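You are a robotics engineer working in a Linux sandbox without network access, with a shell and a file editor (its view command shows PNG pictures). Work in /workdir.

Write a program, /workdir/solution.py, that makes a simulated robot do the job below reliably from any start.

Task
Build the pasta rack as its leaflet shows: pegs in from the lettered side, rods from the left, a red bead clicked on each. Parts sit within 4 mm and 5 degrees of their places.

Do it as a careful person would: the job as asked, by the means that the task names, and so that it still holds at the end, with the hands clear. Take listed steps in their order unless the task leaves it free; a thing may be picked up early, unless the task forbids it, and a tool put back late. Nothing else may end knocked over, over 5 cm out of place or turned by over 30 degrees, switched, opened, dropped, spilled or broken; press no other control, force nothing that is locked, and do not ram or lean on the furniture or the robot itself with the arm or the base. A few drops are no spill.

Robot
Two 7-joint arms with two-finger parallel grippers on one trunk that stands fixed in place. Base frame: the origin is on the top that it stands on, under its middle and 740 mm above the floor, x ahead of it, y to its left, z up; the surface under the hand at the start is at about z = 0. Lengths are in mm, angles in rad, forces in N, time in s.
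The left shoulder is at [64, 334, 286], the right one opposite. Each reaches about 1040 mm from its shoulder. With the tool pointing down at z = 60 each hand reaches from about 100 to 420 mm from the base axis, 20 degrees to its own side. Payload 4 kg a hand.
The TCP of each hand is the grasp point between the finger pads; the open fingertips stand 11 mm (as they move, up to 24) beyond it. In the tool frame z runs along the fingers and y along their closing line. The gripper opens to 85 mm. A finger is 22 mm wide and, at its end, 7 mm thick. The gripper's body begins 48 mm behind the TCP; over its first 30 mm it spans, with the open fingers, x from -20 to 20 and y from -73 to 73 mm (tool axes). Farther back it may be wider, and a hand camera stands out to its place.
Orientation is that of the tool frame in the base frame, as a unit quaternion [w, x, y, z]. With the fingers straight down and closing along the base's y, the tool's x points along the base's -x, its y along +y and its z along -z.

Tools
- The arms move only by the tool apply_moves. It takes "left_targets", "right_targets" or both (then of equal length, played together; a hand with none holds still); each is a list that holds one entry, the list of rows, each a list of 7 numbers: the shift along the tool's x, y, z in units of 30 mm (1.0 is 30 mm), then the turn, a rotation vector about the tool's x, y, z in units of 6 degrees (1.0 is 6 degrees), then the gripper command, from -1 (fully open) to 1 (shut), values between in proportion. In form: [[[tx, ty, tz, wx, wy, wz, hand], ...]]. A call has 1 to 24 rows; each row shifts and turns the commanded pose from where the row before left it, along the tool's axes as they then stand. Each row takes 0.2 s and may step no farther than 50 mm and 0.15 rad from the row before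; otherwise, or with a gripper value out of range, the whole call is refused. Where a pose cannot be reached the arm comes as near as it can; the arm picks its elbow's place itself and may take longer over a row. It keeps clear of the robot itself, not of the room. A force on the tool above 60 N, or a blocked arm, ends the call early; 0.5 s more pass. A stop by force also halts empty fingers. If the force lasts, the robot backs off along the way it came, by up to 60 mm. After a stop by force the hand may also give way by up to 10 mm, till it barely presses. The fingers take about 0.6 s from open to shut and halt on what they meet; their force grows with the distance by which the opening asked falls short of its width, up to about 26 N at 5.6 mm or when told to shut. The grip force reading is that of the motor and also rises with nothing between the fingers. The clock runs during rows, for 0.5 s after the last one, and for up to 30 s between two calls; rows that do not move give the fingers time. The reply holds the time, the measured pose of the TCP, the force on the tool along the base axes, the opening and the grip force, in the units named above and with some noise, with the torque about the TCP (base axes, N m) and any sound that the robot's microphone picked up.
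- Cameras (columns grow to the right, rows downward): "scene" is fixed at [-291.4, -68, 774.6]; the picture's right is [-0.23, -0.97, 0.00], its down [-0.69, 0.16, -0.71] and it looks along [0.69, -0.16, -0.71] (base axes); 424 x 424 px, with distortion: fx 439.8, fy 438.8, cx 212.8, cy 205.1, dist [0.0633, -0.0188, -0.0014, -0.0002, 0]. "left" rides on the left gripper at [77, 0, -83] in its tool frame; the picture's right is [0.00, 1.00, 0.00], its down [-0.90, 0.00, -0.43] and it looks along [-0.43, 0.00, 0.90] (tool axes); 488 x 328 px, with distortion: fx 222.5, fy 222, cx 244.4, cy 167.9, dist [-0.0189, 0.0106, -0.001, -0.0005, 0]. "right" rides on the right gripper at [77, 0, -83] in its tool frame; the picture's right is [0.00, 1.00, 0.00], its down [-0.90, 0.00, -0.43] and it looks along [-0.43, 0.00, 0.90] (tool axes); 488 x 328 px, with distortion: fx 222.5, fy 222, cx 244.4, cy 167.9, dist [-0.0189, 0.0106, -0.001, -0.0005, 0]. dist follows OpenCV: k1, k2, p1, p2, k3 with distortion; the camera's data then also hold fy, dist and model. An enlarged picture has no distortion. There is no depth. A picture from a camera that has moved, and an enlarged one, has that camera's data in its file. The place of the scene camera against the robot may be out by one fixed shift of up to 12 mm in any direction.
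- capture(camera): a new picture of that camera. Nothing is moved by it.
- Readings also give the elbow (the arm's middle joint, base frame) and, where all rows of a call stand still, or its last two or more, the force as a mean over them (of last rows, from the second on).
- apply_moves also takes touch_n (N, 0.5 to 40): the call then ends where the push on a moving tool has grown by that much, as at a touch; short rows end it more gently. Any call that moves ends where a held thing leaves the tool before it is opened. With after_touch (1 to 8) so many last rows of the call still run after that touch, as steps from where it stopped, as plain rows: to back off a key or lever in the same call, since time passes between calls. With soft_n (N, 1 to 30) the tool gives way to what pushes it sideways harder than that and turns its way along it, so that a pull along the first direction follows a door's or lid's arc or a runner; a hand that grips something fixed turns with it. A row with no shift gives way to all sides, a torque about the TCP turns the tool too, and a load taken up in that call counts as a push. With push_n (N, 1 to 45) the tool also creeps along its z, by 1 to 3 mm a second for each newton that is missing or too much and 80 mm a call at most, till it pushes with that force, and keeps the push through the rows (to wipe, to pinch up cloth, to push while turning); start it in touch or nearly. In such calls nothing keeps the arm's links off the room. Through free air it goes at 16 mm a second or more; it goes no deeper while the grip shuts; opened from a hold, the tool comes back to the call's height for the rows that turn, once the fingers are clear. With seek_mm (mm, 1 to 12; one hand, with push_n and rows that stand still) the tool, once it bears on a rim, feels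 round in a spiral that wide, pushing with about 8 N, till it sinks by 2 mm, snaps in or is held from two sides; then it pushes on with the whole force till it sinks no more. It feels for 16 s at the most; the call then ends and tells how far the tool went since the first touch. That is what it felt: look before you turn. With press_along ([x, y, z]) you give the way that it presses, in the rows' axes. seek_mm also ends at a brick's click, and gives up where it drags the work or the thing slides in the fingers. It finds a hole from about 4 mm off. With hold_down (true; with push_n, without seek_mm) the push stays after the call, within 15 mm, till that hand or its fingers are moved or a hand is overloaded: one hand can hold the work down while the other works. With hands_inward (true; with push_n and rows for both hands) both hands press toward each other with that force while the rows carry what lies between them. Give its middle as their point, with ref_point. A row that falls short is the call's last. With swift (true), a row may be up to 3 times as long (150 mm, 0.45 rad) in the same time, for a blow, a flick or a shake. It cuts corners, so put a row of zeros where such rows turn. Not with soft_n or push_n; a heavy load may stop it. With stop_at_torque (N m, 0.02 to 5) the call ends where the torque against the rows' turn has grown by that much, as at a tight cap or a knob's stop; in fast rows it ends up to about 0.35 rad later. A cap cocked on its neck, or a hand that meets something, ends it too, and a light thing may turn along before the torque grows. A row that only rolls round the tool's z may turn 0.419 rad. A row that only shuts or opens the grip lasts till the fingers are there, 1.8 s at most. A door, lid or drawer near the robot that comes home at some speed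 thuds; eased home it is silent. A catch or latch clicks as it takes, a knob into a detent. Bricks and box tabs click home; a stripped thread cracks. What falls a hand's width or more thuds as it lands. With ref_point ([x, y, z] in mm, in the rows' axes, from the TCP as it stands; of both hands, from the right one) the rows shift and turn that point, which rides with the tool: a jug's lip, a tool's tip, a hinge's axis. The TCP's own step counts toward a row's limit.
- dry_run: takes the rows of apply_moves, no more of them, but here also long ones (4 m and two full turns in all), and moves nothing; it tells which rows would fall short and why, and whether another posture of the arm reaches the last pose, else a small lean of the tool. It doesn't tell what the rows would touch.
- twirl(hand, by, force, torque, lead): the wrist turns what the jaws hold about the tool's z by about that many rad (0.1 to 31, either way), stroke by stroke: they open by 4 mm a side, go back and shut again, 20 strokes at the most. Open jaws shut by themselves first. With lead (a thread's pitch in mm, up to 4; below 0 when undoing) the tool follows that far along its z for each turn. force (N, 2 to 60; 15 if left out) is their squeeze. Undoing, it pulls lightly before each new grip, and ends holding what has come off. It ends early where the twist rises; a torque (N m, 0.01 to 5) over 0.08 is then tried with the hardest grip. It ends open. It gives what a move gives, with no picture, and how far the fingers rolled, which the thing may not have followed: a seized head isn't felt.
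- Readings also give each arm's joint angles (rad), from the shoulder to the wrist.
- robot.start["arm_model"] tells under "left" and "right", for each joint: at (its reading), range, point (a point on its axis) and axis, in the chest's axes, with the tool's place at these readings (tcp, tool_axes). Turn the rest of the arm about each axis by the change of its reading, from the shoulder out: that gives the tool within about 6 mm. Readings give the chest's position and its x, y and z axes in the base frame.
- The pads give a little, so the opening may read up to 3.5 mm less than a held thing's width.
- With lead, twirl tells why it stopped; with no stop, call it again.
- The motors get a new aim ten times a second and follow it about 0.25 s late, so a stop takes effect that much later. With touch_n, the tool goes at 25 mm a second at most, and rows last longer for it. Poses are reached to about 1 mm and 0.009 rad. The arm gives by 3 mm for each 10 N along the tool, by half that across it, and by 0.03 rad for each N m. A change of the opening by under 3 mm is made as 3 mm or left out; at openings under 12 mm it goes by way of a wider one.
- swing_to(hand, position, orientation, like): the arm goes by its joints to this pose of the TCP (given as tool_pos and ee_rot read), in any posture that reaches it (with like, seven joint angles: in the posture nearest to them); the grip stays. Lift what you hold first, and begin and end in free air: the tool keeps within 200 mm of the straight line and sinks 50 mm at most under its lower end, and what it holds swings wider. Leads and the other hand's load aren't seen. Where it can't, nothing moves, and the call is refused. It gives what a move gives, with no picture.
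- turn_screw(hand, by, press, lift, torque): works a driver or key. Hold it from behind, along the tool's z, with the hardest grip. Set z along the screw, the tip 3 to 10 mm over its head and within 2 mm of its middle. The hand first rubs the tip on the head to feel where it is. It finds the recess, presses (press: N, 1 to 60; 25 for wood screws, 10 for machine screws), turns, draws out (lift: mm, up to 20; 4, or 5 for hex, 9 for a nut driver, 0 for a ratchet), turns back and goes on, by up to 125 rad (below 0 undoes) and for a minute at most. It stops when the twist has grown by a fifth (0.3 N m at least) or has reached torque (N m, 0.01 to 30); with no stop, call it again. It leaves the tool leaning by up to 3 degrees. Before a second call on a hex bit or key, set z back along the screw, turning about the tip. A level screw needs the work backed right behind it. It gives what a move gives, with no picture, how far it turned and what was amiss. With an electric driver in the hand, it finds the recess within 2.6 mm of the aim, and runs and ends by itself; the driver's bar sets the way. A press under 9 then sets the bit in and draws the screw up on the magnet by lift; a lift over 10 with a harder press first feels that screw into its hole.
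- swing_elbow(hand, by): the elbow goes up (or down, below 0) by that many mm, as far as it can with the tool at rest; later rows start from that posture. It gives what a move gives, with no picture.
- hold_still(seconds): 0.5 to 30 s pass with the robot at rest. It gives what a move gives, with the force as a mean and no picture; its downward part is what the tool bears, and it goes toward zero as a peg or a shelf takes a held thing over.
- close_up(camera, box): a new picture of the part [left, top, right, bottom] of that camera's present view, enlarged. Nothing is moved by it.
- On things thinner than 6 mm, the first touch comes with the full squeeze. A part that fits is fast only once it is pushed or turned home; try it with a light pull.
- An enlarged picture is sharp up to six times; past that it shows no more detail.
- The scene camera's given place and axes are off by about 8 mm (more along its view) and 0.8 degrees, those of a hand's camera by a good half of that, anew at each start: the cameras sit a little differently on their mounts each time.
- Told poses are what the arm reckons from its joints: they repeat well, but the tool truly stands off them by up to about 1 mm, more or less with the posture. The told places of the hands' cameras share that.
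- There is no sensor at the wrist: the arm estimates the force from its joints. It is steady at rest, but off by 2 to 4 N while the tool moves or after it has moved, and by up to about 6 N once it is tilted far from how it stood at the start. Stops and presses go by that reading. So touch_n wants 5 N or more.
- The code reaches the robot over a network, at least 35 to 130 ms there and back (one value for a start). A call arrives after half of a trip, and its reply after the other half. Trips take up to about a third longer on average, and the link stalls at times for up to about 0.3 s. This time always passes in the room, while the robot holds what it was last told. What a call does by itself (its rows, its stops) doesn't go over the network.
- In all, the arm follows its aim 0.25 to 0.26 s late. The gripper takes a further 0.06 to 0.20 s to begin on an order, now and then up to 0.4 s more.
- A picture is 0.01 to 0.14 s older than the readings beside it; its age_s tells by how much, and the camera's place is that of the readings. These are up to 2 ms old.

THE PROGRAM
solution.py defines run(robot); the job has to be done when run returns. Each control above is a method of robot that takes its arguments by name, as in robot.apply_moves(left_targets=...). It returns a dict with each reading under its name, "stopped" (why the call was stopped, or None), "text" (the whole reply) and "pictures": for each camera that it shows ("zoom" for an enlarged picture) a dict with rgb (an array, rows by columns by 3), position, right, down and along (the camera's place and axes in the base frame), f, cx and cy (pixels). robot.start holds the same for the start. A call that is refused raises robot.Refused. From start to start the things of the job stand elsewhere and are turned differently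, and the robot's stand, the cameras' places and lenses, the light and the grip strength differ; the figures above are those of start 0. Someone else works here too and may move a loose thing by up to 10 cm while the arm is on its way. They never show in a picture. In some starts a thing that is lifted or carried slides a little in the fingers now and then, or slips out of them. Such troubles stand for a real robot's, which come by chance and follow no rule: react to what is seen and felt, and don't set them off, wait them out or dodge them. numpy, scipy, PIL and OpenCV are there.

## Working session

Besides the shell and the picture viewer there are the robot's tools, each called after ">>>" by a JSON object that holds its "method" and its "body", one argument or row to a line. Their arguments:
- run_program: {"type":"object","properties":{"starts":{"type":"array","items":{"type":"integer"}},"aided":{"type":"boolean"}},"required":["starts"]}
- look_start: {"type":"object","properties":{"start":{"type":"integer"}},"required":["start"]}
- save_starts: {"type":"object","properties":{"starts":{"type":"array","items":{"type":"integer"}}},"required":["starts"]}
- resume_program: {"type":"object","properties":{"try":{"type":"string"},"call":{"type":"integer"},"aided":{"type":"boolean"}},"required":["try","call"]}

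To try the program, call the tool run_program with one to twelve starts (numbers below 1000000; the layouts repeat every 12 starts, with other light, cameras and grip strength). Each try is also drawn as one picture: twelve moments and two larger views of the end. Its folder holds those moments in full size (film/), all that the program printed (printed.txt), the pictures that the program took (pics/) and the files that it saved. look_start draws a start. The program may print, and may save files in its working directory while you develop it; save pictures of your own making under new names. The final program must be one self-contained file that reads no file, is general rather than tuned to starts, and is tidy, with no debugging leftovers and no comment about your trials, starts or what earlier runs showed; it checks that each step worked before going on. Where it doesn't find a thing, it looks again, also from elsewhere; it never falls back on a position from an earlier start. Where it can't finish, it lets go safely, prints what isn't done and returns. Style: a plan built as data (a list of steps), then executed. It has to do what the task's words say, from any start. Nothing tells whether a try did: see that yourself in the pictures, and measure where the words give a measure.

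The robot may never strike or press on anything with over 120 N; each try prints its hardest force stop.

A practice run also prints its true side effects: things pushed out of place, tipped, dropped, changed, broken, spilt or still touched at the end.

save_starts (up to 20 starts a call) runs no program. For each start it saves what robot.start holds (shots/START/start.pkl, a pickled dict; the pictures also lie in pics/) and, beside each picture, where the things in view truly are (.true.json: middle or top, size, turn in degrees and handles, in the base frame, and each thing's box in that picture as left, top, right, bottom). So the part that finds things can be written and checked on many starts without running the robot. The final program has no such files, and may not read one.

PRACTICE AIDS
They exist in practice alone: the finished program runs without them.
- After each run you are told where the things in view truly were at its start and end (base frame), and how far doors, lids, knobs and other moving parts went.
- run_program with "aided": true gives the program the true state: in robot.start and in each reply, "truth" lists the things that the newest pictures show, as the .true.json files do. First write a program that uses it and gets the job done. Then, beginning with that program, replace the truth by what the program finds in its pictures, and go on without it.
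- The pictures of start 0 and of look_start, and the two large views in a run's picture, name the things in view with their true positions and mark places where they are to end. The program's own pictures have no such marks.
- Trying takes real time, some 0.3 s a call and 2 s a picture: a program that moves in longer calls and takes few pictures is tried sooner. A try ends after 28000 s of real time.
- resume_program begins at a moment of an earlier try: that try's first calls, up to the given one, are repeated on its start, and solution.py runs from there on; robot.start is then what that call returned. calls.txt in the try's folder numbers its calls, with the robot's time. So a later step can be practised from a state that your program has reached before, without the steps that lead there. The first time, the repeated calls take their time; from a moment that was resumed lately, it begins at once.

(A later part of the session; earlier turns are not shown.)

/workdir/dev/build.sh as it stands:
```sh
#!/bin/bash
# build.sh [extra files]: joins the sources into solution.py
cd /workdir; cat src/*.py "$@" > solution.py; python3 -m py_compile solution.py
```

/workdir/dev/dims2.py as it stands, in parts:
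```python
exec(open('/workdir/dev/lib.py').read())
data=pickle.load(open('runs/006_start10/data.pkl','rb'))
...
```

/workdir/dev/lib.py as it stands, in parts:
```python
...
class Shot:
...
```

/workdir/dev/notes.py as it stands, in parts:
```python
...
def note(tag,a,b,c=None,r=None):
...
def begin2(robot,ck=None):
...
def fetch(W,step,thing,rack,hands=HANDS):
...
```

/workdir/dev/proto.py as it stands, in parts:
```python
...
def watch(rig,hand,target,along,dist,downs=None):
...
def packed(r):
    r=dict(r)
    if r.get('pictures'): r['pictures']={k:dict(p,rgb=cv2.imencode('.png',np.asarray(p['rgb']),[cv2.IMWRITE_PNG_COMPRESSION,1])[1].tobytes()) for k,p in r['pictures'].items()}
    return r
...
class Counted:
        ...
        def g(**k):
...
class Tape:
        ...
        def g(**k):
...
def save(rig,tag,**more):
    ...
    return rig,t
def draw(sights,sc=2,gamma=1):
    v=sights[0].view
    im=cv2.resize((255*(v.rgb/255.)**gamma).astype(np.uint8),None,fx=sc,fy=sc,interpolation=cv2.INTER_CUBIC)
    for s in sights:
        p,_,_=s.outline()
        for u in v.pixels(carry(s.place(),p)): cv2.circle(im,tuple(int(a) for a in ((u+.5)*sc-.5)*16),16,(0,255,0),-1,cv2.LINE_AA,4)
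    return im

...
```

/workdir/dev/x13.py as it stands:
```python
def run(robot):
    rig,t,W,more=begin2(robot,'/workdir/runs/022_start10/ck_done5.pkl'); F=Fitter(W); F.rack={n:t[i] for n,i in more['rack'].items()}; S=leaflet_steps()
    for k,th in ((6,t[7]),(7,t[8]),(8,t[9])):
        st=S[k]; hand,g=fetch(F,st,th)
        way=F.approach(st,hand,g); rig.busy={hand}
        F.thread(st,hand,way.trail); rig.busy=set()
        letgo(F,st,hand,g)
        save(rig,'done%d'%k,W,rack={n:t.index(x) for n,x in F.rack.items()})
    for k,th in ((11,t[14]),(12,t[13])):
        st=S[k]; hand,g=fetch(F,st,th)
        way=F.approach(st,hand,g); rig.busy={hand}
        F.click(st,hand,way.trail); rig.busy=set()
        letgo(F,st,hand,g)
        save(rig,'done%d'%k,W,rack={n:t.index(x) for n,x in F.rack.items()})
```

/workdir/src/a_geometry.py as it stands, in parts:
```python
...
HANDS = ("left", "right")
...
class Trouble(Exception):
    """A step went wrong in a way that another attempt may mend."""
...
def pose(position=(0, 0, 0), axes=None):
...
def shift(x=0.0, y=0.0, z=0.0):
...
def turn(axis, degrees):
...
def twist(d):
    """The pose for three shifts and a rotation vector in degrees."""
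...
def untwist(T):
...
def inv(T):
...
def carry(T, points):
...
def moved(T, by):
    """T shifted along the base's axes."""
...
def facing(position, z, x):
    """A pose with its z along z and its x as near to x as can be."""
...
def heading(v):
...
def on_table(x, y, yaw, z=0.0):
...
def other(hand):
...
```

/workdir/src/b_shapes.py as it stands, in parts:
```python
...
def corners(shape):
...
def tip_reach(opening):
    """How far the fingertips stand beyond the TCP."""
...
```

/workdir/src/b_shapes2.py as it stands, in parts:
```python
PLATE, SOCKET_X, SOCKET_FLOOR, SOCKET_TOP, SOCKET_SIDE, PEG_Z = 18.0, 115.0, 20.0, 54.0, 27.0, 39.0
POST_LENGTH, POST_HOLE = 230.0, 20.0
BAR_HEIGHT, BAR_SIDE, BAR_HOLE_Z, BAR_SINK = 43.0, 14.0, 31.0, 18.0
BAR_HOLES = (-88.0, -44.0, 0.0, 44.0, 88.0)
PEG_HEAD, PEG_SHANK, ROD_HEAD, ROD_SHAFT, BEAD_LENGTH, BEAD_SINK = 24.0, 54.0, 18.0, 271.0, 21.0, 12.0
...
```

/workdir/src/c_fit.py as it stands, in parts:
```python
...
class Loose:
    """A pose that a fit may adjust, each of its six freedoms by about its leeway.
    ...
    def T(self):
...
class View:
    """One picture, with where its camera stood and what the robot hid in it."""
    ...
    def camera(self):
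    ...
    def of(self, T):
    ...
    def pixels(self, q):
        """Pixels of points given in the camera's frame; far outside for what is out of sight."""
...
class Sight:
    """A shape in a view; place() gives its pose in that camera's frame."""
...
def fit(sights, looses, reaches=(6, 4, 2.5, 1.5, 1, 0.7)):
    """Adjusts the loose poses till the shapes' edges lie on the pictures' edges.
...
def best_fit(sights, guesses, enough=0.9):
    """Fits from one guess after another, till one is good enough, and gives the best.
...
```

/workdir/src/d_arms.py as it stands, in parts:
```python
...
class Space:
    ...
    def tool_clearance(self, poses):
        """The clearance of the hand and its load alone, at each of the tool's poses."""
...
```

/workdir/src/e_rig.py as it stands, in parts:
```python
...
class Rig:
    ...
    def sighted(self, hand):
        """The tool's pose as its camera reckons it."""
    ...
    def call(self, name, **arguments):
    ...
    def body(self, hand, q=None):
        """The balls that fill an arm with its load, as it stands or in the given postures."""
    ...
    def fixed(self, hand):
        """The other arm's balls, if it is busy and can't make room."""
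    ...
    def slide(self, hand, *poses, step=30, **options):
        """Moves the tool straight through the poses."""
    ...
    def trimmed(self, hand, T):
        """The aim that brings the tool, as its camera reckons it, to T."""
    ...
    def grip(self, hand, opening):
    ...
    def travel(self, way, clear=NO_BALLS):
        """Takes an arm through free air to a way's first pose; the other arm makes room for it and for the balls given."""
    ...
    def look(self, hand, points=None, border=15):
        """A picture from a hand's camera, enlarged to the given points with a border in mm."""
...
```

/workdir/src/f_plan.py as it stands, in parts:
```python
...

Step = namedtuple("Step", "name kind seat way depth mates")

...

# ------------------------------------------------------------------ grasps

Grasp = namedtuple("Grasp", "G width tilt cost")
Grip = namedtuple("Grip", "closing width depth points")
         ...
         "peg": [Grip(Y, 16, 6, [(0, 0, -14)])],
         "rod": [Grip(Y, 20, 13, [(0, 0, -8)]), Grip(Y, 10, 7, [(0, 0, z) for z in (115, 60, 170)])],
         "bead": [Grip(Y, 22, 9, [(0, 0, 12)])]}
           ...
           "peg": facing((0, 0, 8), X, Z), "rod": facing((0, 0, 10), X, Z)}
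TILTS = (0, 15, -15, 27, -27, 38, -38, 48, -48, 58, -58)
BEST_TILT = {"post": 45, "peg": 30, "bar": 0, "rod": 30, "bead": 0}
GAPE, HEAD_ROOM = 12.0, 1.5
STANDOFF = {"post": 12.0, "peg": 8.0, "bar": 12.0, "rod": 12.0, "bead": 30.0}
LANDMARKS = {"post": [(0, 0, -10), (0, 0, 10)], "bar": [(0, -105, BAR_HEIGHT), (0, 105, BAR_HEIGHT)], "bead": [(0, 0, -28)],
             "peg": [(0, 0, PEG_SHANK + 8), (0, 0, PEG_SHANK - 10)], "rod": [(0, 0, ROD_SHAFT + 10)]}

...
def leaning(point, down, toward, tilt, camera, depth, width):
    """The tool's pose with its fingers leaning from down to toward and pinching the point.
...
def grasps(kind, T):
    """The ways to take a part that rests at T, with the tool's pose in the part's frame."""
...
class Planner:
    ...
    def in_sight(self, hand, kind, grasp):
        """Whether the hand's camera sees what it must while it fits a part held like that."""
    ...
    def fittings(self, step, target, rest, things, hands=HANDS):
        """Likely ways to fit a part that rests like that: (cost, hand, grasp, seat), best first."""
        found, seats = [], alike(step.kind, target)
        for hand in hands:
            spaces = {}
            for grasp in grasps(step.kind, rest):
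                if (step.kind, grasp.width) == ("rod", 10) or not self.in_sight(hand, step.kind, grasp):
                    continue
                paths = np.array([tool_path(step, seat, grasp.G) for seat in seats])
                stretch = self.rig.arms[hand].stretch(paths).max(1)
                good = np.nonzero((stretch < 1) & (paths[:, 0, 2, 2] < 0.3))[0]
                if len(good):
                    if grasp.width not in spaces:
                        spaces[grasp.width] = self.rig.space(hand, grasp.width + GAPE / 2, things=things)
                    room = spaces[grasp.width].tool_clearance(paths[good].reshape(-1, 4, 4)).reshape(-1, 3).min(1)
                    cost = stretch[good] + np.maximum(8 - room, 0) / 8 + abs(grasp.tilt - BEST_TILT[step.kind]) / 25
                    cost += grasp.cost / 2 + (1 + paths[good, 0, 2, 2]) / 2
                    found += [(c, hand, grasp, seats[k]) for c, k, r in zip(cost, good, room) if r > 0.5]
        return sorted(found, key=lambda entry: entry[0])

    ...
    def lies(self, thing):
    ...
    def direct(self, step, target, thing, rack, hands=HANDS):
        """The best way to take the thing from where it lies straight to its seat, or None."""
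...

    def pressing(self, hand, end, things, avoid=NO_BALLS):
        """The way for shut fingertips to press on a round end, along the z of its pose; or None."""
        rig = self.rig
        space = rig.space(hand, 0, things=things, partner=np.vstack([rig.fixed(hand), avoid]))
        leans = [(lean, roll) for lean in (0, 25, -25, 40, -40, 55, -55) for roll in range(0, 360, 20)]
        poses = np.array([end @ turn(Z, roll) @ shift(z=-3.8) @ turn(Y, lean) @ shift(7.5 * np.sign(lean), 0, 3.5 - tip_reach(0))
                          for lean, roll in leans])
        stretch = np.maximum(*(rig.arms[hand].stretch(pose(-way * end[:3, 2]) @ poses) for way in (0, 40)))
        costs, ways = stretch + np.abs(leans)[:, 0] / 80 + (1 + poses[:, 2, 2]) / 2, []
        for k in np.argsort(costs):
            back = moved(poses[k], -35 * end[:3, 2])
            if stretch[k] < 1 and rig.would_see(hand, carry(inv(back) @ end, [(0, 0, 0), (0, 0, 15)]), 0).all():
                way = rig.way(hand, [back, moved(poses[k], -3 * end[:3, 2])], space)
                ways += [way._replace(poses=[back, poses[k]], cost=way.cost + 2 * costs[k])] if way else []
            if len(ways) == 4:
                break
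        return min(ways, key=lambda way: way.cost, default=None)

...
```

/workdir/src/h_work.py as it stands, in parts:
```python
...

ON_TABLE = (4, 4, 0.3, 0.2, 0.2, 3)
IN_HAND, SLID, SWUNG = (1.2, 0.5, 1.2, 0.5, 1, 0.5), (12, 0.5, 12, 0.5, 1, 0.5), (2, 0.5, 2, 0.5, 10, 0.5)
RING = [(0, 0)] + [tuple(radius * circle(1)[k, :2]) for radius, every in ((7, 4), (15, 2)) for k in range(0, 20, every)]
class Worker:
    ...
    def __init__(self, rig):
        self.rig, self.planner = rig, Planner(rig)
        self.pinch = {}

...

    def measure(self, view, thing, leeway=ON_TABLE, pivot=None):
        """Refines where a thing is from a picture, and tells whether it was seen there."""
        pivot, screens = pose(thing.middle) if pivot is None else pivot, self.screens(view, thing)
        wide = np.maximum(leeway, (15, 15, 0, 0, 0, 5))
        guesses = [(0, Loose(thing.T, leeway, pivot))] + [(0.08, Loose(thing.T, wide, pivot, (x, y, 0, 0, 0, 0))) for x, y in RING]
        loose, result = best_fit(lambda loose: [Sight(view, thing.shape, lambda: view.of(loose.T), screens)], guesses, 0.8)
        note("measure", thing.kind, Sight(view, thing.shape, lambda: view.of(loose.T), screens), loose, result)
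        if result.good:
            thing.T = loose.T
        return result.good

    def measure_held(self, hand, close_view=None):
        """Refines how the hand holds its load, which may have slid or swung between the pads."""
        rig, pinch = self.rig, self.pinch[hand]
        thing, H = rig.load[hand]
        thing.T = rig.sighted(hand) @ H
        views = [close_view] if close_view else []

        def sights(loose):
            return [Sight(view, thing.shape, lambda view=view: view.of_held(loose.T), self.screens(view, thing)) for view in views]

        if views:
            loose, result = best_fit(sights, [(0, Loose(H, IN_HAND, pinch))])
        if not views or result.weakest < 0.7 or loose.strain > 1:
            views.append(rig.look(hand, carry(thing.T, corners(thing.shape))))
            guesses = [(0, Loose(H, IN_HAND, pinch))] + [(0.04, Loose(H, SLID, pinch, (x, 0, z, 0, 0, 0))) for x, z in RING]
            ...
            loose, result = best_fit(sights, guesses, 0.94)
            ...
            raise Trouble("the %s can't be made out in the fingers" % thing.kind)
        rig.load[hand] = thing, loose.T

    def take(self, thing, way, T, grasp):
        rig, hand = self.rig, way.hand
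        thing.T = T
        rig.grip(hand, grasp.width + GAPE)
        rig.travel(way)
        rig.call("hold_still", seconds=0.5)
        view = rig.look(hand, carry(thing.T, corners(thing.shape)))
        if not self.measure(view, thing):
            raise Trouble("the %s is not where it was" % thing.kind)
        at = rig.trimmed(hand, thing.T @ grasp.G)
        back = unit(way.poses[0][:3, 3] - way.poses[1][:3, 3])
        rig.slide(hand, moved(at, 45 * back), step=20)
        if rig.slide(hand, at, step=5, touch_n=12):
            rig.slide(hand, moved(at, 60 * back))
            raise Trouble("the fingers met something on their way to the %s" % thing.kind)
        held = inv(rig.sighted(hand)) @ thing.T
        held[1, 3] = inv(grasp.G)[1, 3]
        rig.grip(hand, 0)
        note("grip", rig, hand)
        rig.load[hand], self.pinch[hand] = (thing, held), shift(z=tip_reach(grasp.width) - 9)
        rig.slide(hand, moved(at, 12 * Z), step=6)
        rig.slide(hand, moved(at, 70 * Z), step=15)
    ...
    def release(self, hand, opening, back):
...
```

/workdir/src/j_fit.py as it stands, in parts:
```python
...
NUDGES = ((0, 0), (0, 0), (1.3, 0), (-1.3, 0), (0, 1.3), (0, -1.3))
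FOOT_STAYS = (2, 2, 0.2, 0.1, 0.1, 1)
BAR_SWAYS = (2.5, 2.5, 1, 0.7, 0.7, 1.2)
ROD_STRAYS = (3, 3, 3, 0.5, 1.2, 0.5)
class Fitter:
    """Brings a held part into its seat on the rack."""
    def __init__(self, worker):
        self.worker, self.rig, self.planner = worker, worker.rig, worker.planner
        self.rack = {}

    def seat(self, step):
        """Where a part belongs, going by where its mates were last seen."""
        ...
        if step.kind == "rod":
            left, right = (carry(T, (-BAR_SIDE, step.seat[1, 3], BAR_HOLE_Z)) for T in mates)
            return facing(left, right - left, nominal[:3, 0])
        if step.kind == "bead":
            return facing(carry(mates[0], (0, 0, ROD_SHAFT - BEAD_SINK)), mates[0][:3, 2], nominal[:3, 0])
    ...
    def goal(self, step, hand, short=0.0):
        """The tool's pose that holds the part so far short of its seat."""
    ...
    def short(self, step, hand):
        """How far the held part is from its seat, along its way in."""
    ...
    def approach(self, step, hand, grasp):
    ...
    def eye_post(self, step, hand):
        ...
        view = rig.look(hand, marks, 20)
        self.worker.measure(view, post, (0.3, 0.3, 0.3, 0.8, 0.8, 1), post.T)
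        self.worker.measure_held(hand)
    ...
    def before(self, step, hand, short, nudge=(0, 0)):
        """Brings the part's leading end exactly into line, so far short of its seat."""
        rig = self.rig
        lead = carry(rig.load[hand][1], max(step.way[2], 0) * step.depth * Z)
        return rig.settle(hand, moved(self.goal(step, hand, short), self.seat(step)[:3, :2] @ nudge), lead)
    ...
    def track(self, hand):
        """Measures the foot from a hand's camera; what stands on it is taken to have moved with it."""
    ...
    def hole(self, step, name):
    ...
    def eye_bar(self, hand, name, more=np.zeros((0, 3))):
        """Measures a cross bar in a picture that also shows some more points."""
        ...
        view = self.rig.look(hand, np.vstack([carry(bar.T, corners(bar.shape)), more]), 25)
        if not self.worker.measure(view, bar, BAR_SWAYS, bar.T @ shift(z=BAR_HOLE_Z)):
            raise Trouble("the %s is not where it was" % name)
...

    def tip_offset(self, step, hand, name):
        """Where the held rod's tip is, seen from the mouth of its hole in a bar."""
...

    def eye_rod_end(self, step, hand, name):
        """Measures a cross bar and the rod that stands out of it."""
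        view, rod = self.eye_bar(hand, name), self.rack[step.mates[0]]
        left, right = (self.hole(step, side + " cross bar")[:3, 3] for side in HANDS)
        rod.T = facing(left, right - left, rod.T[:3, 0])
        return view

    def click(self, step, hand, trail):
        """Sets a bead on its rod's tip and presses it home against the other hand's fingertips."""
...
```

View /tmp/m.png

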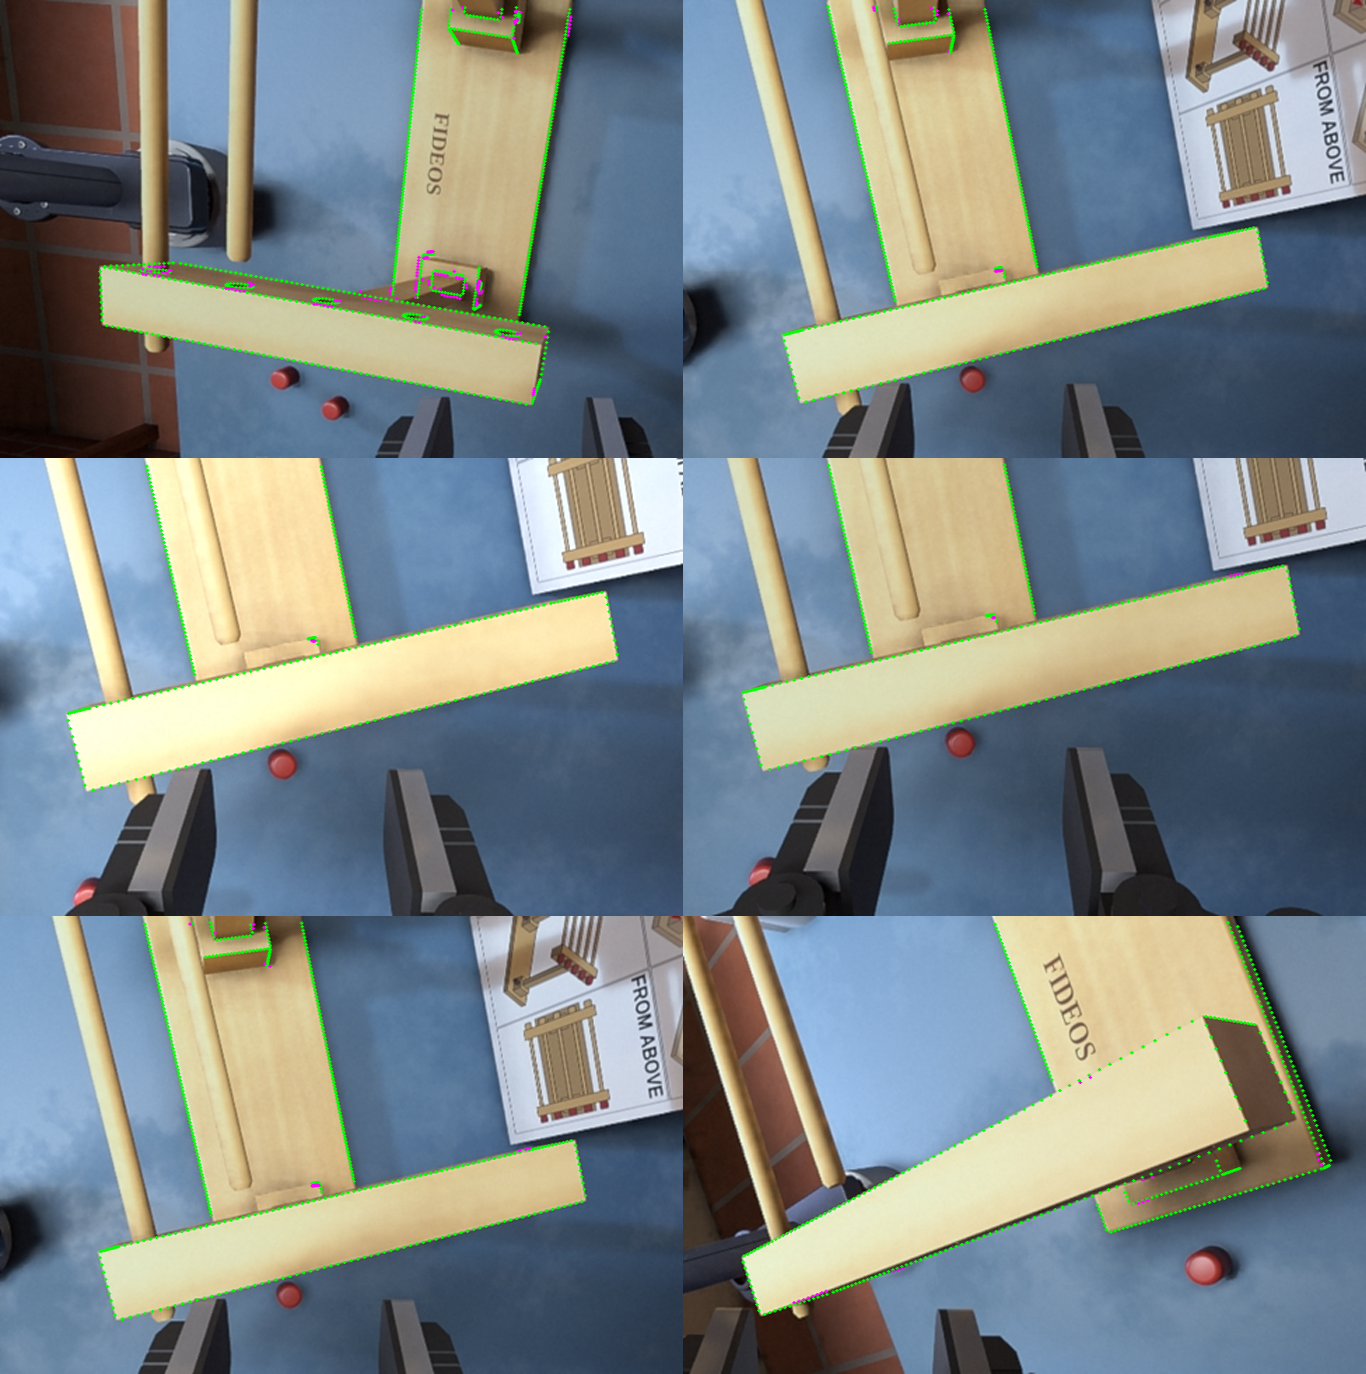

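```bash
cd /workdir && cp -r src /tmp/src_R3 && python3 - <<'E'
import re
def sub(f,a,b,n=1):
    s=open(f).read(); assert s.count(a)>=1,(f,a); open(f,'w').write(s.replace(a,b) if n==0 else s.replace(a,b,n))
f='src/f_plan.py'
s=open(f).read()
a=s.index('Step = namedtuple'); b=s.index('# ------------------------------------------------------------------ grasps')
s=s[:a]+'''Step = namedtuple("Step", "name kind action seat way depth mates")
ROD_FIRST, ROD_LEAD = 122.0, 62.0


def leaflet_steps():
    """The steps in the leaflet's order.

    Each gives a part's seat in the foot's frame, its way in (in its own frame), how far that goes,
    and the parts that it goes onto. A rod is threaded halfway, and fed home with a new grip.
    """
    sides, bars = (("left", -SOCKET_X), ("right", SOCKET_X)), ("left cross bar", "right cross bar")
    bar_z = SOCKET_FLOOR + POST_LENGTH - BAR_SINK
    rod_z, face = bar_z + BAR_HOLE_Z, SOCKET_X + BAR_SIDE
    steps = [Step(side + " post", "post", "sink", shift(x, 0, SOCKET_FLOOR), -Z, SOCKET_TOP - SOCKET_FLOOR, ("foot",)) for side, x in sides]
    steps += [Step(side + " peg", "peg", "thread", facing((x, -SOCKET_SIDE, PEG_Z), Y, Z), Z, PEG_SHANK, ("foot",)) for side, x in sides]
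    steps += [Step(side + " cross bar", "bar", "sink", shift(x, 0, bar_z), -Z, BAR_SINK, (side + " post",)) for side, x in sides]
    for n, y in enumerate(BAR_HOLES, 1):
        home = facing((-face, y, rod_z), X, Z)
        steps += [Step("rod %d" % n, "rod", "thread", home @ shift(z=ROD_FIRST - ROD_SHAFT), Z, ROD_FIRST, bars[:1]),
                  Step("rod %d" % n, "rod", "feed", home, Z, ROD_SHAFT - 2 * SOCKET_X, bars[1:])]
    steps += [Step("bead %d" % n, "bead", "click", facing((ROD_SHAFT - face - BEAD_SINK, y, rod_z), X, Z), -Z, BEAD_SINK, ("rod %d" % n,))
              for n, y in enumerate(BAR_HOLES, 1)]
    return steps


'''+s[b:]
open(f,'w').write(s)
sub(f,'"rod": [Grip(Y, 20, 13, [(0, 0, -8)]), Grip(Y, 10, 7, [(0, 0, z) for z in (115, 60, 170)])],','"rod": [Grip(Y, 10, 9, [(0, 0, z) for z in (127, 85, 170)])],')
sub(f,'"rod": 30, "bead": 0}','"rod": 48, "bead": 0}')
sub(f,'"bar": 12.0, "rod": 12.0','"bar": 12.0, "rod": 9.0')
sub(f,'"rod": [(0, 0, ROD_SHAFT + 10)]}','"rod": [(0, 0, ROD_SHAFT + 20), (0, 0, ROD_SHAFT - 40)]}')
sub(f,'if (step.kind, grasp.width) == ("rod", 10) or not self.in_sight','if not self.in_sight')
sub(f,'''    def pressing(self''','''    def feeding(self, step, rod, target, rack):
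        """The way to grip a half threaded rod near its tip and feed it home, with the grasp; or None."""
        rig, ways = self.rig, []
        things = [t for t in rig.things if t is not rod]
        for hand, tilt, roll in itertools.product(HANDS, (48, 38, 27), (0, 12, -12)):
            grasp = Grasp(turn(Z, roll) @ leaning((0, 0, ROD_SHAFT - ROD_LEAD), -X, Z, tilt, 1, 9, 10), 10, tilt, 0)
            at, home = rod.T @ grasp.G, target @ grasp.G
            space = rig.space(hand, grasp.width + GAPE, things=things, partner=rig.fixed(hand))
            way = rig.way(hand, [moved(at, 55 * Z), at, home, moved(home, 55 * Z)], space)
            ways += [(way.cost + abs(roll) / 12 + (48 - tilt) / 40, way, grasp)] if way else []
        return min(ways, key=lambda entry: entry[0])[1:] if ways else None

    def pressing(self''')

f='src/h_work.py'
sub(f,'ON_TABLE = (4, 4, 0.3, 0.2, 0.2, 3)','ON_TABLE = (4, 4, 0, 0, 0, 3)')
sub(f,'''    def measure(self, view, thing, leeway=ON_TABLE, pivot=None):
        """Refines where a thing is from a picture, and tells whether it was seen there."""
        pivot, screens = pose(thing.middle) if pivot is None else pivot, self.screens(view, thing)
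        wide = np.maximum(leeway, (15, 15, 0, 0, 0, 5))
        guesses = [(0, Loose(thing.T, leeway, pivot))] + [(0.08, Loose(thing.T, wide, pivot, (x, y, 0, 0, 0, 0))) for x, y in RING]
''','''    def measure(self, view, thing, leeway=ON_TABLE, seat=None, pivot=np.zeros(3)):
        """Refines where a thing is from a picture, and tells whether it was seen there.

        A thing on the table slides about; one with a seat sways about a point of that.
        """
        anchor, pivot = (thing.T, pose(thing.middle)) if seat is None else (seat, seat @ pose(pivot))
        start, screens = untwist(inv(pivot) @ thing.T @ inv(anchor) @ pivot), self.screens(view, thing)
        wide = np.maximum(leeway, (15, 15, 0, 0, 0, 5))
        guesses = [(0, Loose(anchor, leeway, pivot, start))]
        guesses += [(0.08, Loose(anchor, wide, pivot, start + (x, y, 0, 0, 0, 0))) for x, y in RING]
''')
sub(f,'self.pinch = {}','self.pinch, self.grasped = {}, {}')
sub(f,'''        rig, pinch = self.rig, self.pinch[hand]
        thing, H = rig.load[hand]
        thing.T = rig.sighted(hand) @ H
''','''        rig, pinch, H = self.rig, self.pinch[hand], self.grasped[hand]
        thing = rig.load[hand][0]
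        thing.T = rig.sighted(hand) @ rig.load[hand][1]
''')
sub(f,'''        rig.load[hand] = thing, loose.T

    def take''','''        rig.load[hand] = thing, loose.T
        if loose.leeway.max() > 9:
            self.grasped[hand] = loose.T
        return loose.leeway.max() < 9 and loose.strain < 2

    def close(self, hand, thing, grasp):
        """Shuts the fingers on a thing, which centres it between them."""
        held = inv(self.rig.sighted(hand)) @ thing.T
        pinch = shift(z=tip_reach(grasp.width) - 9)
        off = untwist(inv(pinch) @ held @ grasp.G @ pinch)
        held = pinch @ twist(off * (1, 0, 1, 0, 1, 0)) @ inv(pinch) @ inv(grasp.G)
        opening = self.rig.grip(hand, 0)
        note("grip", self.rig, hand)
        if abs(opening - grasp.width) > 4:
            raise Trouble("the fingers did not get hold of the %s" % thing.kind)
        self.rig.load[hand], self.pinch[hand], self.grasped[hand] = (thing, held), pinch, held

    def take''')
sub(f,'''        held = inv(rig.sighted(hand)) @ thing.T
        held[1, 3] = inv(grasp.G)[1, 3]
        rig.grip(hand, 0)
        note("grip", rig, hand)
        rig.load[hand], self.pinch[hand] = (thing, held), shift(z=tip_reach(grasp.width) - 9)
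''','''        self.close(hand, thing, grasp)
''')

f='src/j_fit.py'
s=open(f).read()
s=s.replace('FOOT_STAYS = (2, 2, 0.2, 0.1, 0.1, 1)','FOOT_STAYS = (2, 2, 0, 0, 0, 1)').replace('BAR_SWAYS = (2.5, 2.5, 1, 0.7, 0.7, 1.2)','BAR_SWAYS = (3, 3, 0.8, 0.7, 0.7, 1.2)\nROD_SAG = 1.8')
s=s.replace('''        self.rack = {}
''','''        self.rack = {}
        self.seats = {step.name: step.seat for step in leaflet_steps()}
''')
s=s.replace('''            left, right = (carry(T, (-BAR_SIDE, step.seat[1, 3], BAR_HOLE_Z)) for T in mates)
            return facing(left, right - left, nominal[:3, 0])
''','''            left, right = (self.hole(step, side + " cross bar")[:3, 3] for side in HANDS)
            return facing(left, right - left, nominal[:3, 0]) @ shift(z=step.seat[0, 3] + SOCKET_X + BAR_SIDE)
''')
s=s.replace('self.worker.measure(view, post, (0.3, 0.3, 0.3, 0.8, 0.8, 1), post.T)','self.worker.measure(view, post, (0.5, 0.5, 0.5, 0.8, 0.8, 1), self.rack["foot"].T @ self.seats[step.mates[0]])')
s=s.replace('lead = carry(rig.load[hand][1], max(step.way[2], 0) * step.depth * Z)','lead = carry(rig.load[hand][1], {"peg": PEG_SHANK, "rod": ROD_SHAFT}.get(step.kind, 0) * Z)')
s=s.replace('if not self.worker.measure(view, bar, BAR_SWAYS, bar.T @ shift(z=BAR_HOLE_Z)):','if not self.worker.measure(view, bar, BAR_SWAYS, self.rack["foot"].T @ self.seats[name], BAR_HOLE_Z * Z):')
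a=s.index('    def tip_offset'); b=s.index('    def eye_rod_end')
s=s[:a]+'''    def mouth(self, step):
        """How far a peg or rod is from its seat when its tip reaches the hole."""
        if step.kind == "peg":
            return step.depth
        return ROD_SHAFT - (inv(self.seat(step)) @ self.hole(step, step.mates[0]))[2, 3]

    def eye_hole(self, step, hand):
        """Measures what the held peg or rod is to go into."""
        if step.kind == "rod":
            return self.eye_bar(hand, step.mates[0], carry(self.seat(step), [(0, 0, ROD_SHAFT - self.mouth(step) - 50)]))
        if not self.track(hand):
            raise Trouble("the foot is not where it was")

    def eye_rod(self, step, hand, own, avoid):
        """Measures the held rod against its bar, in the hand's own view and from aside with the other hand's camera."""
        rig, helper, name = self.rig, other(hand), step.mates[0]
        bar, hole, (rod, H) = self.rack[name], self.hole(step, name), rig.load[hand]
        rod.T = rig.sighted(hand) @ H
        marks = np.vstack([carry(rod.T, [(0, 0, ROD_SHAFT), (0, 0, ROD_SHAFT - 35)]), carry(bar.T, [(0, y, BAR_HEIGHT) for y in (-105, 105)])])

        def dislike(along):
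            x, y, z = along @ hole[:3, :3]
            return 3 * abs(abs(y) - 0.75) + abs(x) + 100 * (x < -0.55 or abs(y) < 0.45)

        rig.watch(helper, marks, (240, 300), slopes=(30, 40, 55), avoid=avoid, dislike=dislike)
        aside = rig.look(helper, np.vstack([carry(bar.T, corners(bar.shape)), marks]), 25)
        aside.slack = Loose(pose(), (3, 3, 3, 0.3, 0.3, 0.3))
        sight = Sight(aside, bar.shape, lambda: aside.of(bar.T), self.worker.screens(aside, bar))
        matched, tool = fit([sight], [aside.slack]), rig.sighted(hand)
        note("aside", "bar", sight, aside.slack, matched)

        def sights(loose):
            return [Sight(view, rod.shape, lambda view=view: view.of(tool @ loose.T), self.worker.screens(view, rod)) for view in (own, aside)]

        held, result = best_fit(sights, [(0.02 * abs(pitch), Loose(H, ROD_STRAYS, self.worker.pinch[hand], (0, 0, 0, 0, pitch, 0)))
                                         for pitch in (0, -1.5, 1.5, -3, 3)], 0.8)
        note("own", "rod", sights(held)[0], held, result); note("aside", "rod", sights(held)[1], held, result)
        print("tip shift", carry(inv(hole) @ tool @ held.T, ROD_SHAFT * Z) - carry(inv(hole) @ tool @ H, ROD_SHAFT * Z))
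        if matched.good and result.good and not DEV_BLIND:
            rig.load[hand], self.worker.grasped[hand] = (rod, held.T), held.T

    def thread(self, step, hand, trail):
        """Feeds a peg or rod into its hole, and watches that the light rack is not pushed along instead."""
        rig = self.rig
        for attempt, nudge in enumerate(NUDGES):
            rig.slide(hand, rig.trimmed(hand, self.goal(step, hand, self.mouth(step) + STANDOFF[step.kind])), step=6, touch_n=10)
            view = self.eye_hole(step, hand)
            as_taken = self.worker.measure_held(hand, view)
            if step.kind == "rod" and (attempt == 1 or not as_taken or DEV_BLIND):
                self.eye_rod(step, hand, view, rig.body(hand, trail[::2]))
            mouth, way = self.mouth(step), self.seat(step)[:3, 2]
            start = self.before(step, hand, mouth + 3, nudge)
            for depth in np.linspace(8, mouth, int(mouth / 45) + 2):
                rig.slide(hand, moved(start, (3 + depth) * way), step=4, touch_n=10)
                note("pushed", rig, hand)
                self.eye_hole(step, hand)
                print("depth", depth, self.mouth(step) - self.short(step, hand))
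                if self.mouth(step) - self.short(step, hand) < depth - 4:
                    break
            else:
                return
            rig.slide(hand, moved(start, -9 * way), step=4)
            self.track(hand)
            self.eye_hole(step, hand)
        raise Trouble("%s does not go into the %s" % (step.name, step.mates[0]))

    def regrip(self, step):
        """Grips a half threaded rod beyond the left bar, where it hangs askew in its hole."""
        rig, rod = self.rig, self.rack[step.name]
        middle = self.seat(step) @ shift(z=BAR_SIDE)
        rod.T = middle @ turn(Y, ROD_SAG) @ shift(z=(inv(middle) @ rod.T)[2, 3])
        found = self.planner.feeding(step, rod, self.seat(step), list(self.rack.values()))
        if not found:
            raise Trouble("no way to feed %s home" % step.name)
        way, grasp = found
        hand = way.hand
        rig.grip(hand, grasp.width + GAPE)
        rig.travel(way)
        rig.call("hold_still", seconds=0.5)
        view = rig.look(hand, carry(rod.T, [(0, 0, ROD_SHAFT + 10), (0, 0, ROD_SHAFT - 100)]), 25)
        if not self.worker.measure(view, rod, (0, 1, 2, 1, 0, 0), rod.T, carry(inv(rod.T), middle[:3, 3])):
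            raise Trouble("%s is not where it was" % step.name)
        at = rig.trimmed(hand, rod.T @ grasp.G)
        rig.slide(hand, moved(at, 25 * Z), step=15)
        if rig.slide(hand, at, step=5, touch_n=10):
            rig.slide(hand, moved(at, 55 * Z))
            raise Trouble("the fingers met something on their way to %s" % step.name)
        self.worker.close(hand, rod, grasp)
        return way, grasp

'''+s[b:]
s=s.replace('''        left, right = (self.hole(step, side + " cross bar")[:3, 3] for side in HANDS)
        rod.T = facing(left, right - left, rod.T[:3, 0])''','''        left, right = (self.hole(step, side + " cross bar")[:3, 3] for side in HANDS)
        rod.T = facing(left, right - left, rod.T[:3, 0])''')
open(f,'w').write(s)
E
cat > dev/x14.py <<'E'
DEV_BLIND=True
def run(robot):
    rig,t,W,more=begin2(robot,'/workdir/runs/022_start10/ck_done5.pkl'); F=Fitter(W); F.rack={n:t[i] for n,i in more['rack'].items()}; S=leaflet_steps()
    t[0].T=on_table(*t[0].T[:2,3],heading(t[0].T[:3,0]))
    for n in range(3):
        st=S[6+2*n]; th=t[7+n]; hand,g=fetch(F,st,th)
        way=F.approach(st,hand,g); rig.busy={hand}
        F.thread(st,hand,way.trail); rig.busy=set()
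        W.release(hand,g.width+GAPE,55*Z); F.rack[st.name]=th
        st=S[7+2*n]; way,g=F.regrip(st); hand=way.hand; print('feed',hand,g.tilt); rig.busy={hand}
        F.thread(st,hand,way.trail); rig.busy=set()
        print('at seat',untwist(inv(F.seat(st))@rig.sighted(hand)@rig.load[hand][1]))
        W.release(hand,g.width+GAPE,55*Z)
        save(rig,'rod%d'%n,W,rack={n:t.index(x) for n,x in F.rack.items()})
    for k,th in ((16,t[14]),(17,t[13])):
        st=S[k]; hand,g=fetch(F,st,th)
        way=F.approach(st,hand,g); rig.busy={hand}
        F.click(st,hand,way.trail); rig.busy=set()
        W.release(hand,g.width+GAPE/2,-45*rig.aim[hand][:3,2]); F.rack[st.name]=th
        save(rig,'bead%d'%k,W,rack={n:t.index(x) for n,x in F.rack.items()})
E
cat > /tmp/a.py <<'E'
exec(open('/workdir/dev/lib.py').read()); exec(open('/workdir/dev/proto.py').read().replace('def draw','def draw2')); exec(open('/workdir/dev/notes.py').read())
rig,t,W,more=begin2(Shot(10),'/workdir/runs/022_start10/ck_done5.pkl'); F=Fitter(W); F.rack={n:t[i] for n,i in more['rack'].items()}; S=leaflet_steps(); P=W.planner
print([(g.tilt,g.G[:3,3].round(),g.G[:3,0].round(2),P.in_sight('left','rod',g)) for g in grasps('rod',t[7].T) if P.in_sight('left','rod',g)])
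for n in range(5):
    st=S[6+2*n]; th=t[7+n]; t0=time.time()
    d=P.direct(st,F.seat(st),th,list(F.rack.values()))
    print(n,d and (d[0],d[1].hand,d[3].tilt,d[3].G[:3,3],d[3].G[:3,0],d[3].G[:3,2]),time.time()-t0)
    th.T=F.seat(st); F.rack[st.name]=th; st=S[7+2*n]
    middle = F.seat(st) @ shift(z=BAR_SIDE); th.T = middle @ turn(Y, ROD_SAG) @ shift(z=(inv(middle) @ th.T)[2, 3]); print(carry(th.T,[(0,0,0),(0,0,271)]))
    f=P.feeding(st,th,F.seat(st),list(F.rack.values())); print('  feed',f and (f[0].hand,f[0].cost,f[1].tilt,f[1].G[:3,0]),F.mouth(st),time.time()-t0)
    th.T=F.seat(st)
E
python3 /tmp/a.py
```

```text
[(27, array([ 17.,   0., 119.]), array([-0.45,  0.  , -0.89]), np.True_), (38, array([ 17.,   0., 119.]), array([-0.62, -0.  , -0.79]), np.True_), (58, array([ 13.,   0., 117.]), array([0.85, 0.  , 0.53]), np.True_), (27, array([17.,  0., 77.]), array([-0.45,  0.  , -0.89]), np.True_), (38, array([17.,  0., 77.]), array([-0.62, -0.  , -0.79]), np.True_), (48, array([15.,  0., 75.]), array([-0.74, -0.  , -0.67]), np.True_), (58, array([13.,  0., 75.]), array([0.85, 0.  , 0.53]), np.True_), (58, array([13.,  0., 75.]), array([-0.85, -0.  , -0.53]), np.True_), (15, array([ 17.,   0., 165.]), array([-0.26,  0.  , -0.97]), np.True_), (27, array([ 17.,   0., 162.]), array([-0.45,  0.  , -0.89]), np.True_), (38, array([ 17.,   0., 162.]), array([0.62, 0.  , 0.79]), np.True_), (38, array([ 17.,   0., 162.]), array([-0.62, -0.  , -0.79]), np.True_), (48, array([ 15.,   0., 160.]), array([0.74, 0.  , 0.67]), np.True_), (58, array([ 13.,   0., 160.]), array([0.85, 0.  , 0.53]), np.True_)]
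0 (np.float64(2.1104844878609645), 'left', 48, array([14.31, -5.21, 75.47]), array([-0.7 ,  0.25, -0.67]), array([-0.63,  0.23,  0.74])) 0.2355647087097168
[[215.14 341.57 259.74]
 [196.44  71.33 267.52]]
  feed ('left', np.float64(2.5373443792678705), 27, array([0.45, 0.  , 0.89])) 40.32832920419406 0.47454142570495605
1 (np.float64(1.9551702193957685), 'left', 48, array([14.31, -5.21, 75.47]), array([-0.7 ,  0.25, -0.67]), array([-0.63,  0.23,  0.74])) 0.25980162620544434
[[259.05 338.69 259.15]
 [240.34  68.46 267.13]]
  feed ('left', np.float64(2.256175796114759), 27, array([0.45, 0.  , 0.89])) 40.436150862671354 0.5538806915283203
2 (np.float64(2.364388033429138), 'left', 48, array([15.23, -0.  , 75.47]), array([-0.74,  0.  , -0.67]), array([-0.67, -0.  ,  0.74])) 0.2473456859588623
[[302.95 335.82 258.56]
 [284.25  65.59 266.73]]
  feed ('left', np.float64(1.8866881063817125), 27, array([0.45, 0.  , 0.89])) 40.543858526357724 0.5798921585083008
3 (np.float64(1.6855106568872733), 'left', 48, array([15.23, -0.  , 75.47]), array([-0.74,  0.  , -0.67]), array([-0.67, -0.  ,  0.74])) 0.2539489269256592
[[346.85 332.94 257.98]
 [328.15  62.72 266.33]]
  feed ('left', np.float64(1.5149341746334881), 27, array([0.45, 0.  , 0.89])) 40.65145203534601 0.6018645763397217
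4 (np.float64(1.642026343924393), 'left', 48, array([15.23, -0.  , 75.47]), array([-0.74,  0.  , -0.67]), array([-0.67, -0.  ,  0.74])) 0.2655932903289795
[[390.75 330.06 257.39]
 [372.05  59.85 265.94]]
  feed ('left', np.float64(1.5147018575539493), 27, array([0.45, 0.  , 0.89])) 40.75893122960008 0.6271305084228516
```

```bash
cd /workdir && cat > /tmp/a.py <<'E'
exec(open('/workdir/dev/lib.py').read()); exec(open('/workdir/dev/proto.py').read().replace('def draw','def draw2')); exec(open('/workdir/dev/notes.py').read())
rig,t,W,more=begin2(Shot(10),'/workdir/runs/022_start10/ck_done5.pkl'); F=Fitter(W); F.rack={n:t[i] for n,i in more['rack'].items()}; S=leaflet_steps(); P=W.planner
whole=View(rig.robot.start['pictures']['left'],None); lens=rig.lens['left']@rig.mounts['left'].T
st=S[10]; seat=F.seat(st)
for z in (127,132):
  for tilt in (45,48,51,54,58):
    G=leaning((0,0,z),-X,Z,tilt,1,9,10)
    uv=whole.pixels(carry(inv(G@lens),[(0,0,271),(0,0,280),(12,0,280),(12,0,308)]))
    sp=rig.space('left',22,things=[x for x in t if x is not t[9]])
    T=[T for T in P.lies(t[9])][0]
    print(z,tilt,(G@lens)[:3,3],uv[:,1],sp.tool_clearance([T@G,seat@G]))
st=S[11]
th=t[9]; th.T=F.seat(S[10]);middle = F.seat(st) @ shift(z=BAR_SIDE); th.T = middle @ turn(Y, ROD_SAG) @ shift(z=(inv(middle) @ th.T)[2, 3])
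for tilt in (27,33,38,43,48):
    G=leaning((0,0,271-62),-X,Z,tilt,1,9,10); print(tilt,(G@lens)[:3,3],sp.tool_clearance([th.T@G,F.seat(st)@G]))
E
python3 /tmp/a.py
```

```text
127 45 [112.8    1.64 118.03] [ 18.85  10.06  -7.7  -33.87] [4.64 7.65]
127 48 [112.16   1.64 112.61] [ 29.2   21.18   4.46 -18.94] [4.62 7.53]
127 51 [111.19   1.64 107.26] [39.01 31.67 15.84 -5.21] [4.6  7.43]
127 54 [109.9    1.64 102.01] [48.36 41.62 26.55  7.54] [4.56 7.3 ]
127 58 [107.66   1.64  95.25] [60.25 54.21 40.   23.29] [4.49 7.05]
132 45 [112.8    1.64 123.03] [ 23.88  14.91  -2.69 -29.42] [4.64 2.65]
132 48 [112.16   1.64 117.61] [ 33.8   25.59   8.98 -14.98] [4.62 2.53]
132 51 [111.19   1.64 112.26] [43.23 35.7  19.93 -1.67] [4.6  2.43]
132 54 [109.9    1.64 107.01] [52.25 45.32 30.27 10.73] [4.56 2.3 ]
132 58 [107.66   1.64 100.25] [63.75 57.53 43.28 26.08] [4.49 2.05]
27 [109.61   1.64 231.57] [11.77  9.31]
33 [112.     1.64 221.54] [9.3  8.08]
38 [112.98   1.64 212.7 ] [6.91 7.52]
43 [113.04   1.64 203.66] [4.3 7.2]
48 [112.16   1.64 194.61] [1.54 7.  ]
```

```bash
cd /workdir && python3 - <<'E'
def sub(f,a,b,n=1):
    s=open(f).read(); assert s.count(a)>=1,(f,a); open(f,'w').write(s.replace(a,b,n))
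f='src/f_plan.py'
sub(f,'TILTS = (0, 15, -15, 27, -27, 38, -38, 48, -48, 58, -58)','TILTS = (0, 15, -15, 27, -27, 38, -38, 47, -47, 55, -55)')
sub(f,'"rod": 48, "bead": 0}','"rod": 55, "bead": 0}')
sub(f,'"rod": [(0, 0, ROD_SHAFT + 20), (0, 0, ROD_SHAFT - 40)]}','"rod": [(0, -20, ROD_SHAFT + 8), (0, 0, ROD_SHAFT), (0, 20, ROD_SHAFT + 8)]}')
sub(f,'(48, 38, 27), (0, 12, -12)','(42, 35, 27), (0, 12, -12)')
sub(f,'(48 - tilt) / 40','(42 - tilt) / 15')
E
cat > /tmp/a.py <<'E'
exec(open('/workdir/dev/lib.py').read()); exec(open('/workdir/dev/proto.py').read().replace('def draw','def draw2')); exec(open('/workdir/dev/notes.py').read())
rig,t,W,more=begin2(Shot(10),'/workdir/runs/022_start10/ck_done5.pkl'); F=Fitter(W); F.rack={n:t[i] for n,i in more['rack'].items()}; S=leaflet_steps(); P=W.planner
print([(g.tilt,g.G[:3,3].round(),g.G[:3,0].round(2)) for g in grasps('rod',t[7].T) if P.in_sight('left','rod',g)])
for n in range(5):
    st=S[6+2*n]; th=t[7+n]; t0=time.time()
    d=P.direct(st,F.seat(st),th,list(F.rack.values()))
    print(n,d and (d[0],d[1].hand,d[3].tilt,d[3].G[:3,3],d[3].G[:3,0],d[3].G[:3,2]),time.time()-t0)
    th.T=F.seat(st); F.rack[st.name]=th; st=S[7+2*n]
    middle = F.seat(st) @ shift(z=BAR_SIDE); th.T = middle @ turn(Y, ROD_SAG) @ shift(z=(inv(middle) @ th.T)[2, 3])
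    f=P.feeding(st,th,F.seat(st),list(F.rack.values())); print('  feed',f and (f[0].hand,f[0].cost,f[1].tilt,f[1].G[:3,0]),F.mouth(st),time.time()-t0)
    th.T=F.seat(st)
E
python3 /tmp/a.py; dev/build.sh dev/proto.py dev/notes.py dev/x8.py dev/x14.py
```

```text
[(47, array([ 15.,   0., 118.]), array([0.73, 0.  , 0.68])), (55, array([ 14.,   0., 117.]), array([0.82, 0.  , 0.57])), (55, array([14.,  0., 75.]), array([0.82, 0.  , 0.57])), (38, array([ 17.,   0., 162.]), array([0.62, 0.  , 0.79])), (47, array([ 15.,   0., 161.]), array([0.73, 0.  , 0.68])), (55, array([ 14.,   0., 160.]), array([0.82, 0.  , 0.57]))]
0 (np.float64(2.82909680606571), 'left', 55, array([10.55, -8.85, 74.93]), array([ 0.63, -0.53,  0.57]), array([-0.44,  0.37,  0.82])) 0.2253870964050293
  feed ('left', np.float64(2.5373443792678705), 27, array([0.45, 0.  , 0.89])) 40.32832920419406 0.49050450325012207
1 (np.float64(2.544486151720738), 'left', 55, array([12.94, -4.71, 74.93]), array([ 0.77, -0.28,  0.57]), array([-0.54,  0.2 ,  0.82])) 0.22841715812683105
  feed ('left', np.float64(2.7856176845261245), 35, array([0.57, 0.  , 0.82])) 40.436150862671354 0.579063892364502
2 (np.float64(3.0286067057510024), 'left', 55, array([12.94, -4.71, 74.93]), array([ 0.77, -0.28,  0.57]), array([-0.54,  0.2 ,  0.82])) 0.23662233352661133
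  feed ('left', np.float64(2.3943899726526947), 35, array([0.57, 0.  , 0.82])) 40.543858526357724 0.6201794147491455
3 (np.float64(2.4546005947394467), 'left', 55, array([12.94, -4.71, 74.93]), array([ 0.77, -0.28,  0.57]), array([-0.54,  0.2 ,  0.82])) 0.23174524307250977
  feed ('left', np.float64(1.9694578635733273), 35, array([0.57, 0.  , 0.82])) 40.65145203534601 0.6358916759490967
4 (np.float64(2.256718165730125), 'left', 55, array([13.78, -0.  , 74.93]), array([ 0.82, -0.  ,  0.57]), array([-0.57, -0.  ,  0.82])) 0.24798297882080078
  feed ('left', np.float64(2.2311361285871953), 42, array([0.67, 0.  , 0.74])) 40.75893122960008 0.649456262588501
```

```bash
cd /workdir && sed -i 's/for z in (127, 85, 170)/for z in (124, 165, 22, 240)/' src/f_plan.py && python3 /tmp/a.py; dev/build.sh dev/proto.py dev/notes.py dev/x8.py dev/x14.py
```

```text
[(47, array([ 15.,   0., 115.]), array([0.73, 0.  , 0.68])), (55, array([ 14.,   0., 114.]), array([0.82, 0.  , 0.57])), (38, array([ 17.,   0., 157.]), array([0.62, 0.  , 0.79])), (47, array([ 15.,   0., 156.]), array([0.73, 0.  , 0.68])), (55, array([ 14.,   0., 155.]), array([0.82, 0.  , 0.57])), (0, array([ 15.,   0., 240.]), array([0., 0., 1.])), (15, array([ 17.,   0., 235.]), array([0.26, 0.  , 0.97])), (15, array([ 17.,   0., 245.]), array([-0.26,  0.  ,  0.97])), (27, array([ 17.,   0., 232.]), array([0.45, 0.  , 0.89])), (27, array([ 17.,   0., 248.]), array([-0.45,  0.  ,  0.89])), (38, array([ 17.,   0., 232.]), array([0.62, 0.  , 0.79])), (38, array([ 17.,   0., 248.]), array([-0.62,  0.  ,  0.79])), (47, array([ 15.,   0., 231.]), array([0.73, 0.  , 0.68])), (47, array([ 15.,   0., 249.]), array([-0.73,  0.  ,  0.68])), (55, array([ 14.,   0., 230.]), array([0.82, 0.  , 0.57])), (55, array([ 14.,   0., 250.]),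 array([-0.82,  0.  ,  0.57]))]
0 (np.float64(2.7847344423573572), 'left', 55, array([ 10.55,  -8.85, 113.93]), array([ 0.63, -0.53,  0.57]), array([-0.44,  0.37,  0.82])) 0.26026415824890137
  feed ('left', np.float64(2.5373443792678705), 27, array([0.45, 0.  , 0.89])) 40.32832920419406 0.5276401042938232
1 (np.float64(2.5279202185073526), 'left', 55, array([ 10.55,  -8.85, 113.93]), array([ 0.63, -0.53,  0.57]), array([-0.44,  0.37,  0.82])) 0.2565162181854248
  feed ('left', np.float64(2.7856176845261245), 35, array([0.57, 0.  , 0.82])) 40.436150862671354 0.6066348552703857
2 (np.float64(2.7820483045673856), 'left', 55, array([ 12.94,  -4.71, 113.93]), array([ 0.77, -0.28,  0.57]), array([-0.54,  0.2 ,  0.82])) 0.2603898048400879
  feed ('left', np.float64(2.3943899726526947), 35, array([0.57, 0.  , 0.82])) 40.543858526357724 0.6468420028686523
3 (np.float64(2.1552819590631613), 'left', 55, array([ 12.94,  -4.71, 113.93]), array([ 0.77, -0.28,  0.57]), array([-0.54,  0.2 ,  0.82])) 0.2767350673675537
  feed ('left', np.float64(1.9694578635733273), 35, array([0.57, 0.  , 0.82])) 40.65145203534601 0.6987192630767822
4 (np.float64(2.1492015365787753), 'left', 55, array([ 13.78,  -0.  , 113.93]), array([ 0.82, -0.  ,  0.57]), array([-0.57, -0.  ,  0.82])) 0.2741098403930664
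  feed ('left', np.float64(2.2311361285871953), 42, array([0.67, 0.  , 0.74])) 40.75893122960008 0.6800136566162109
```

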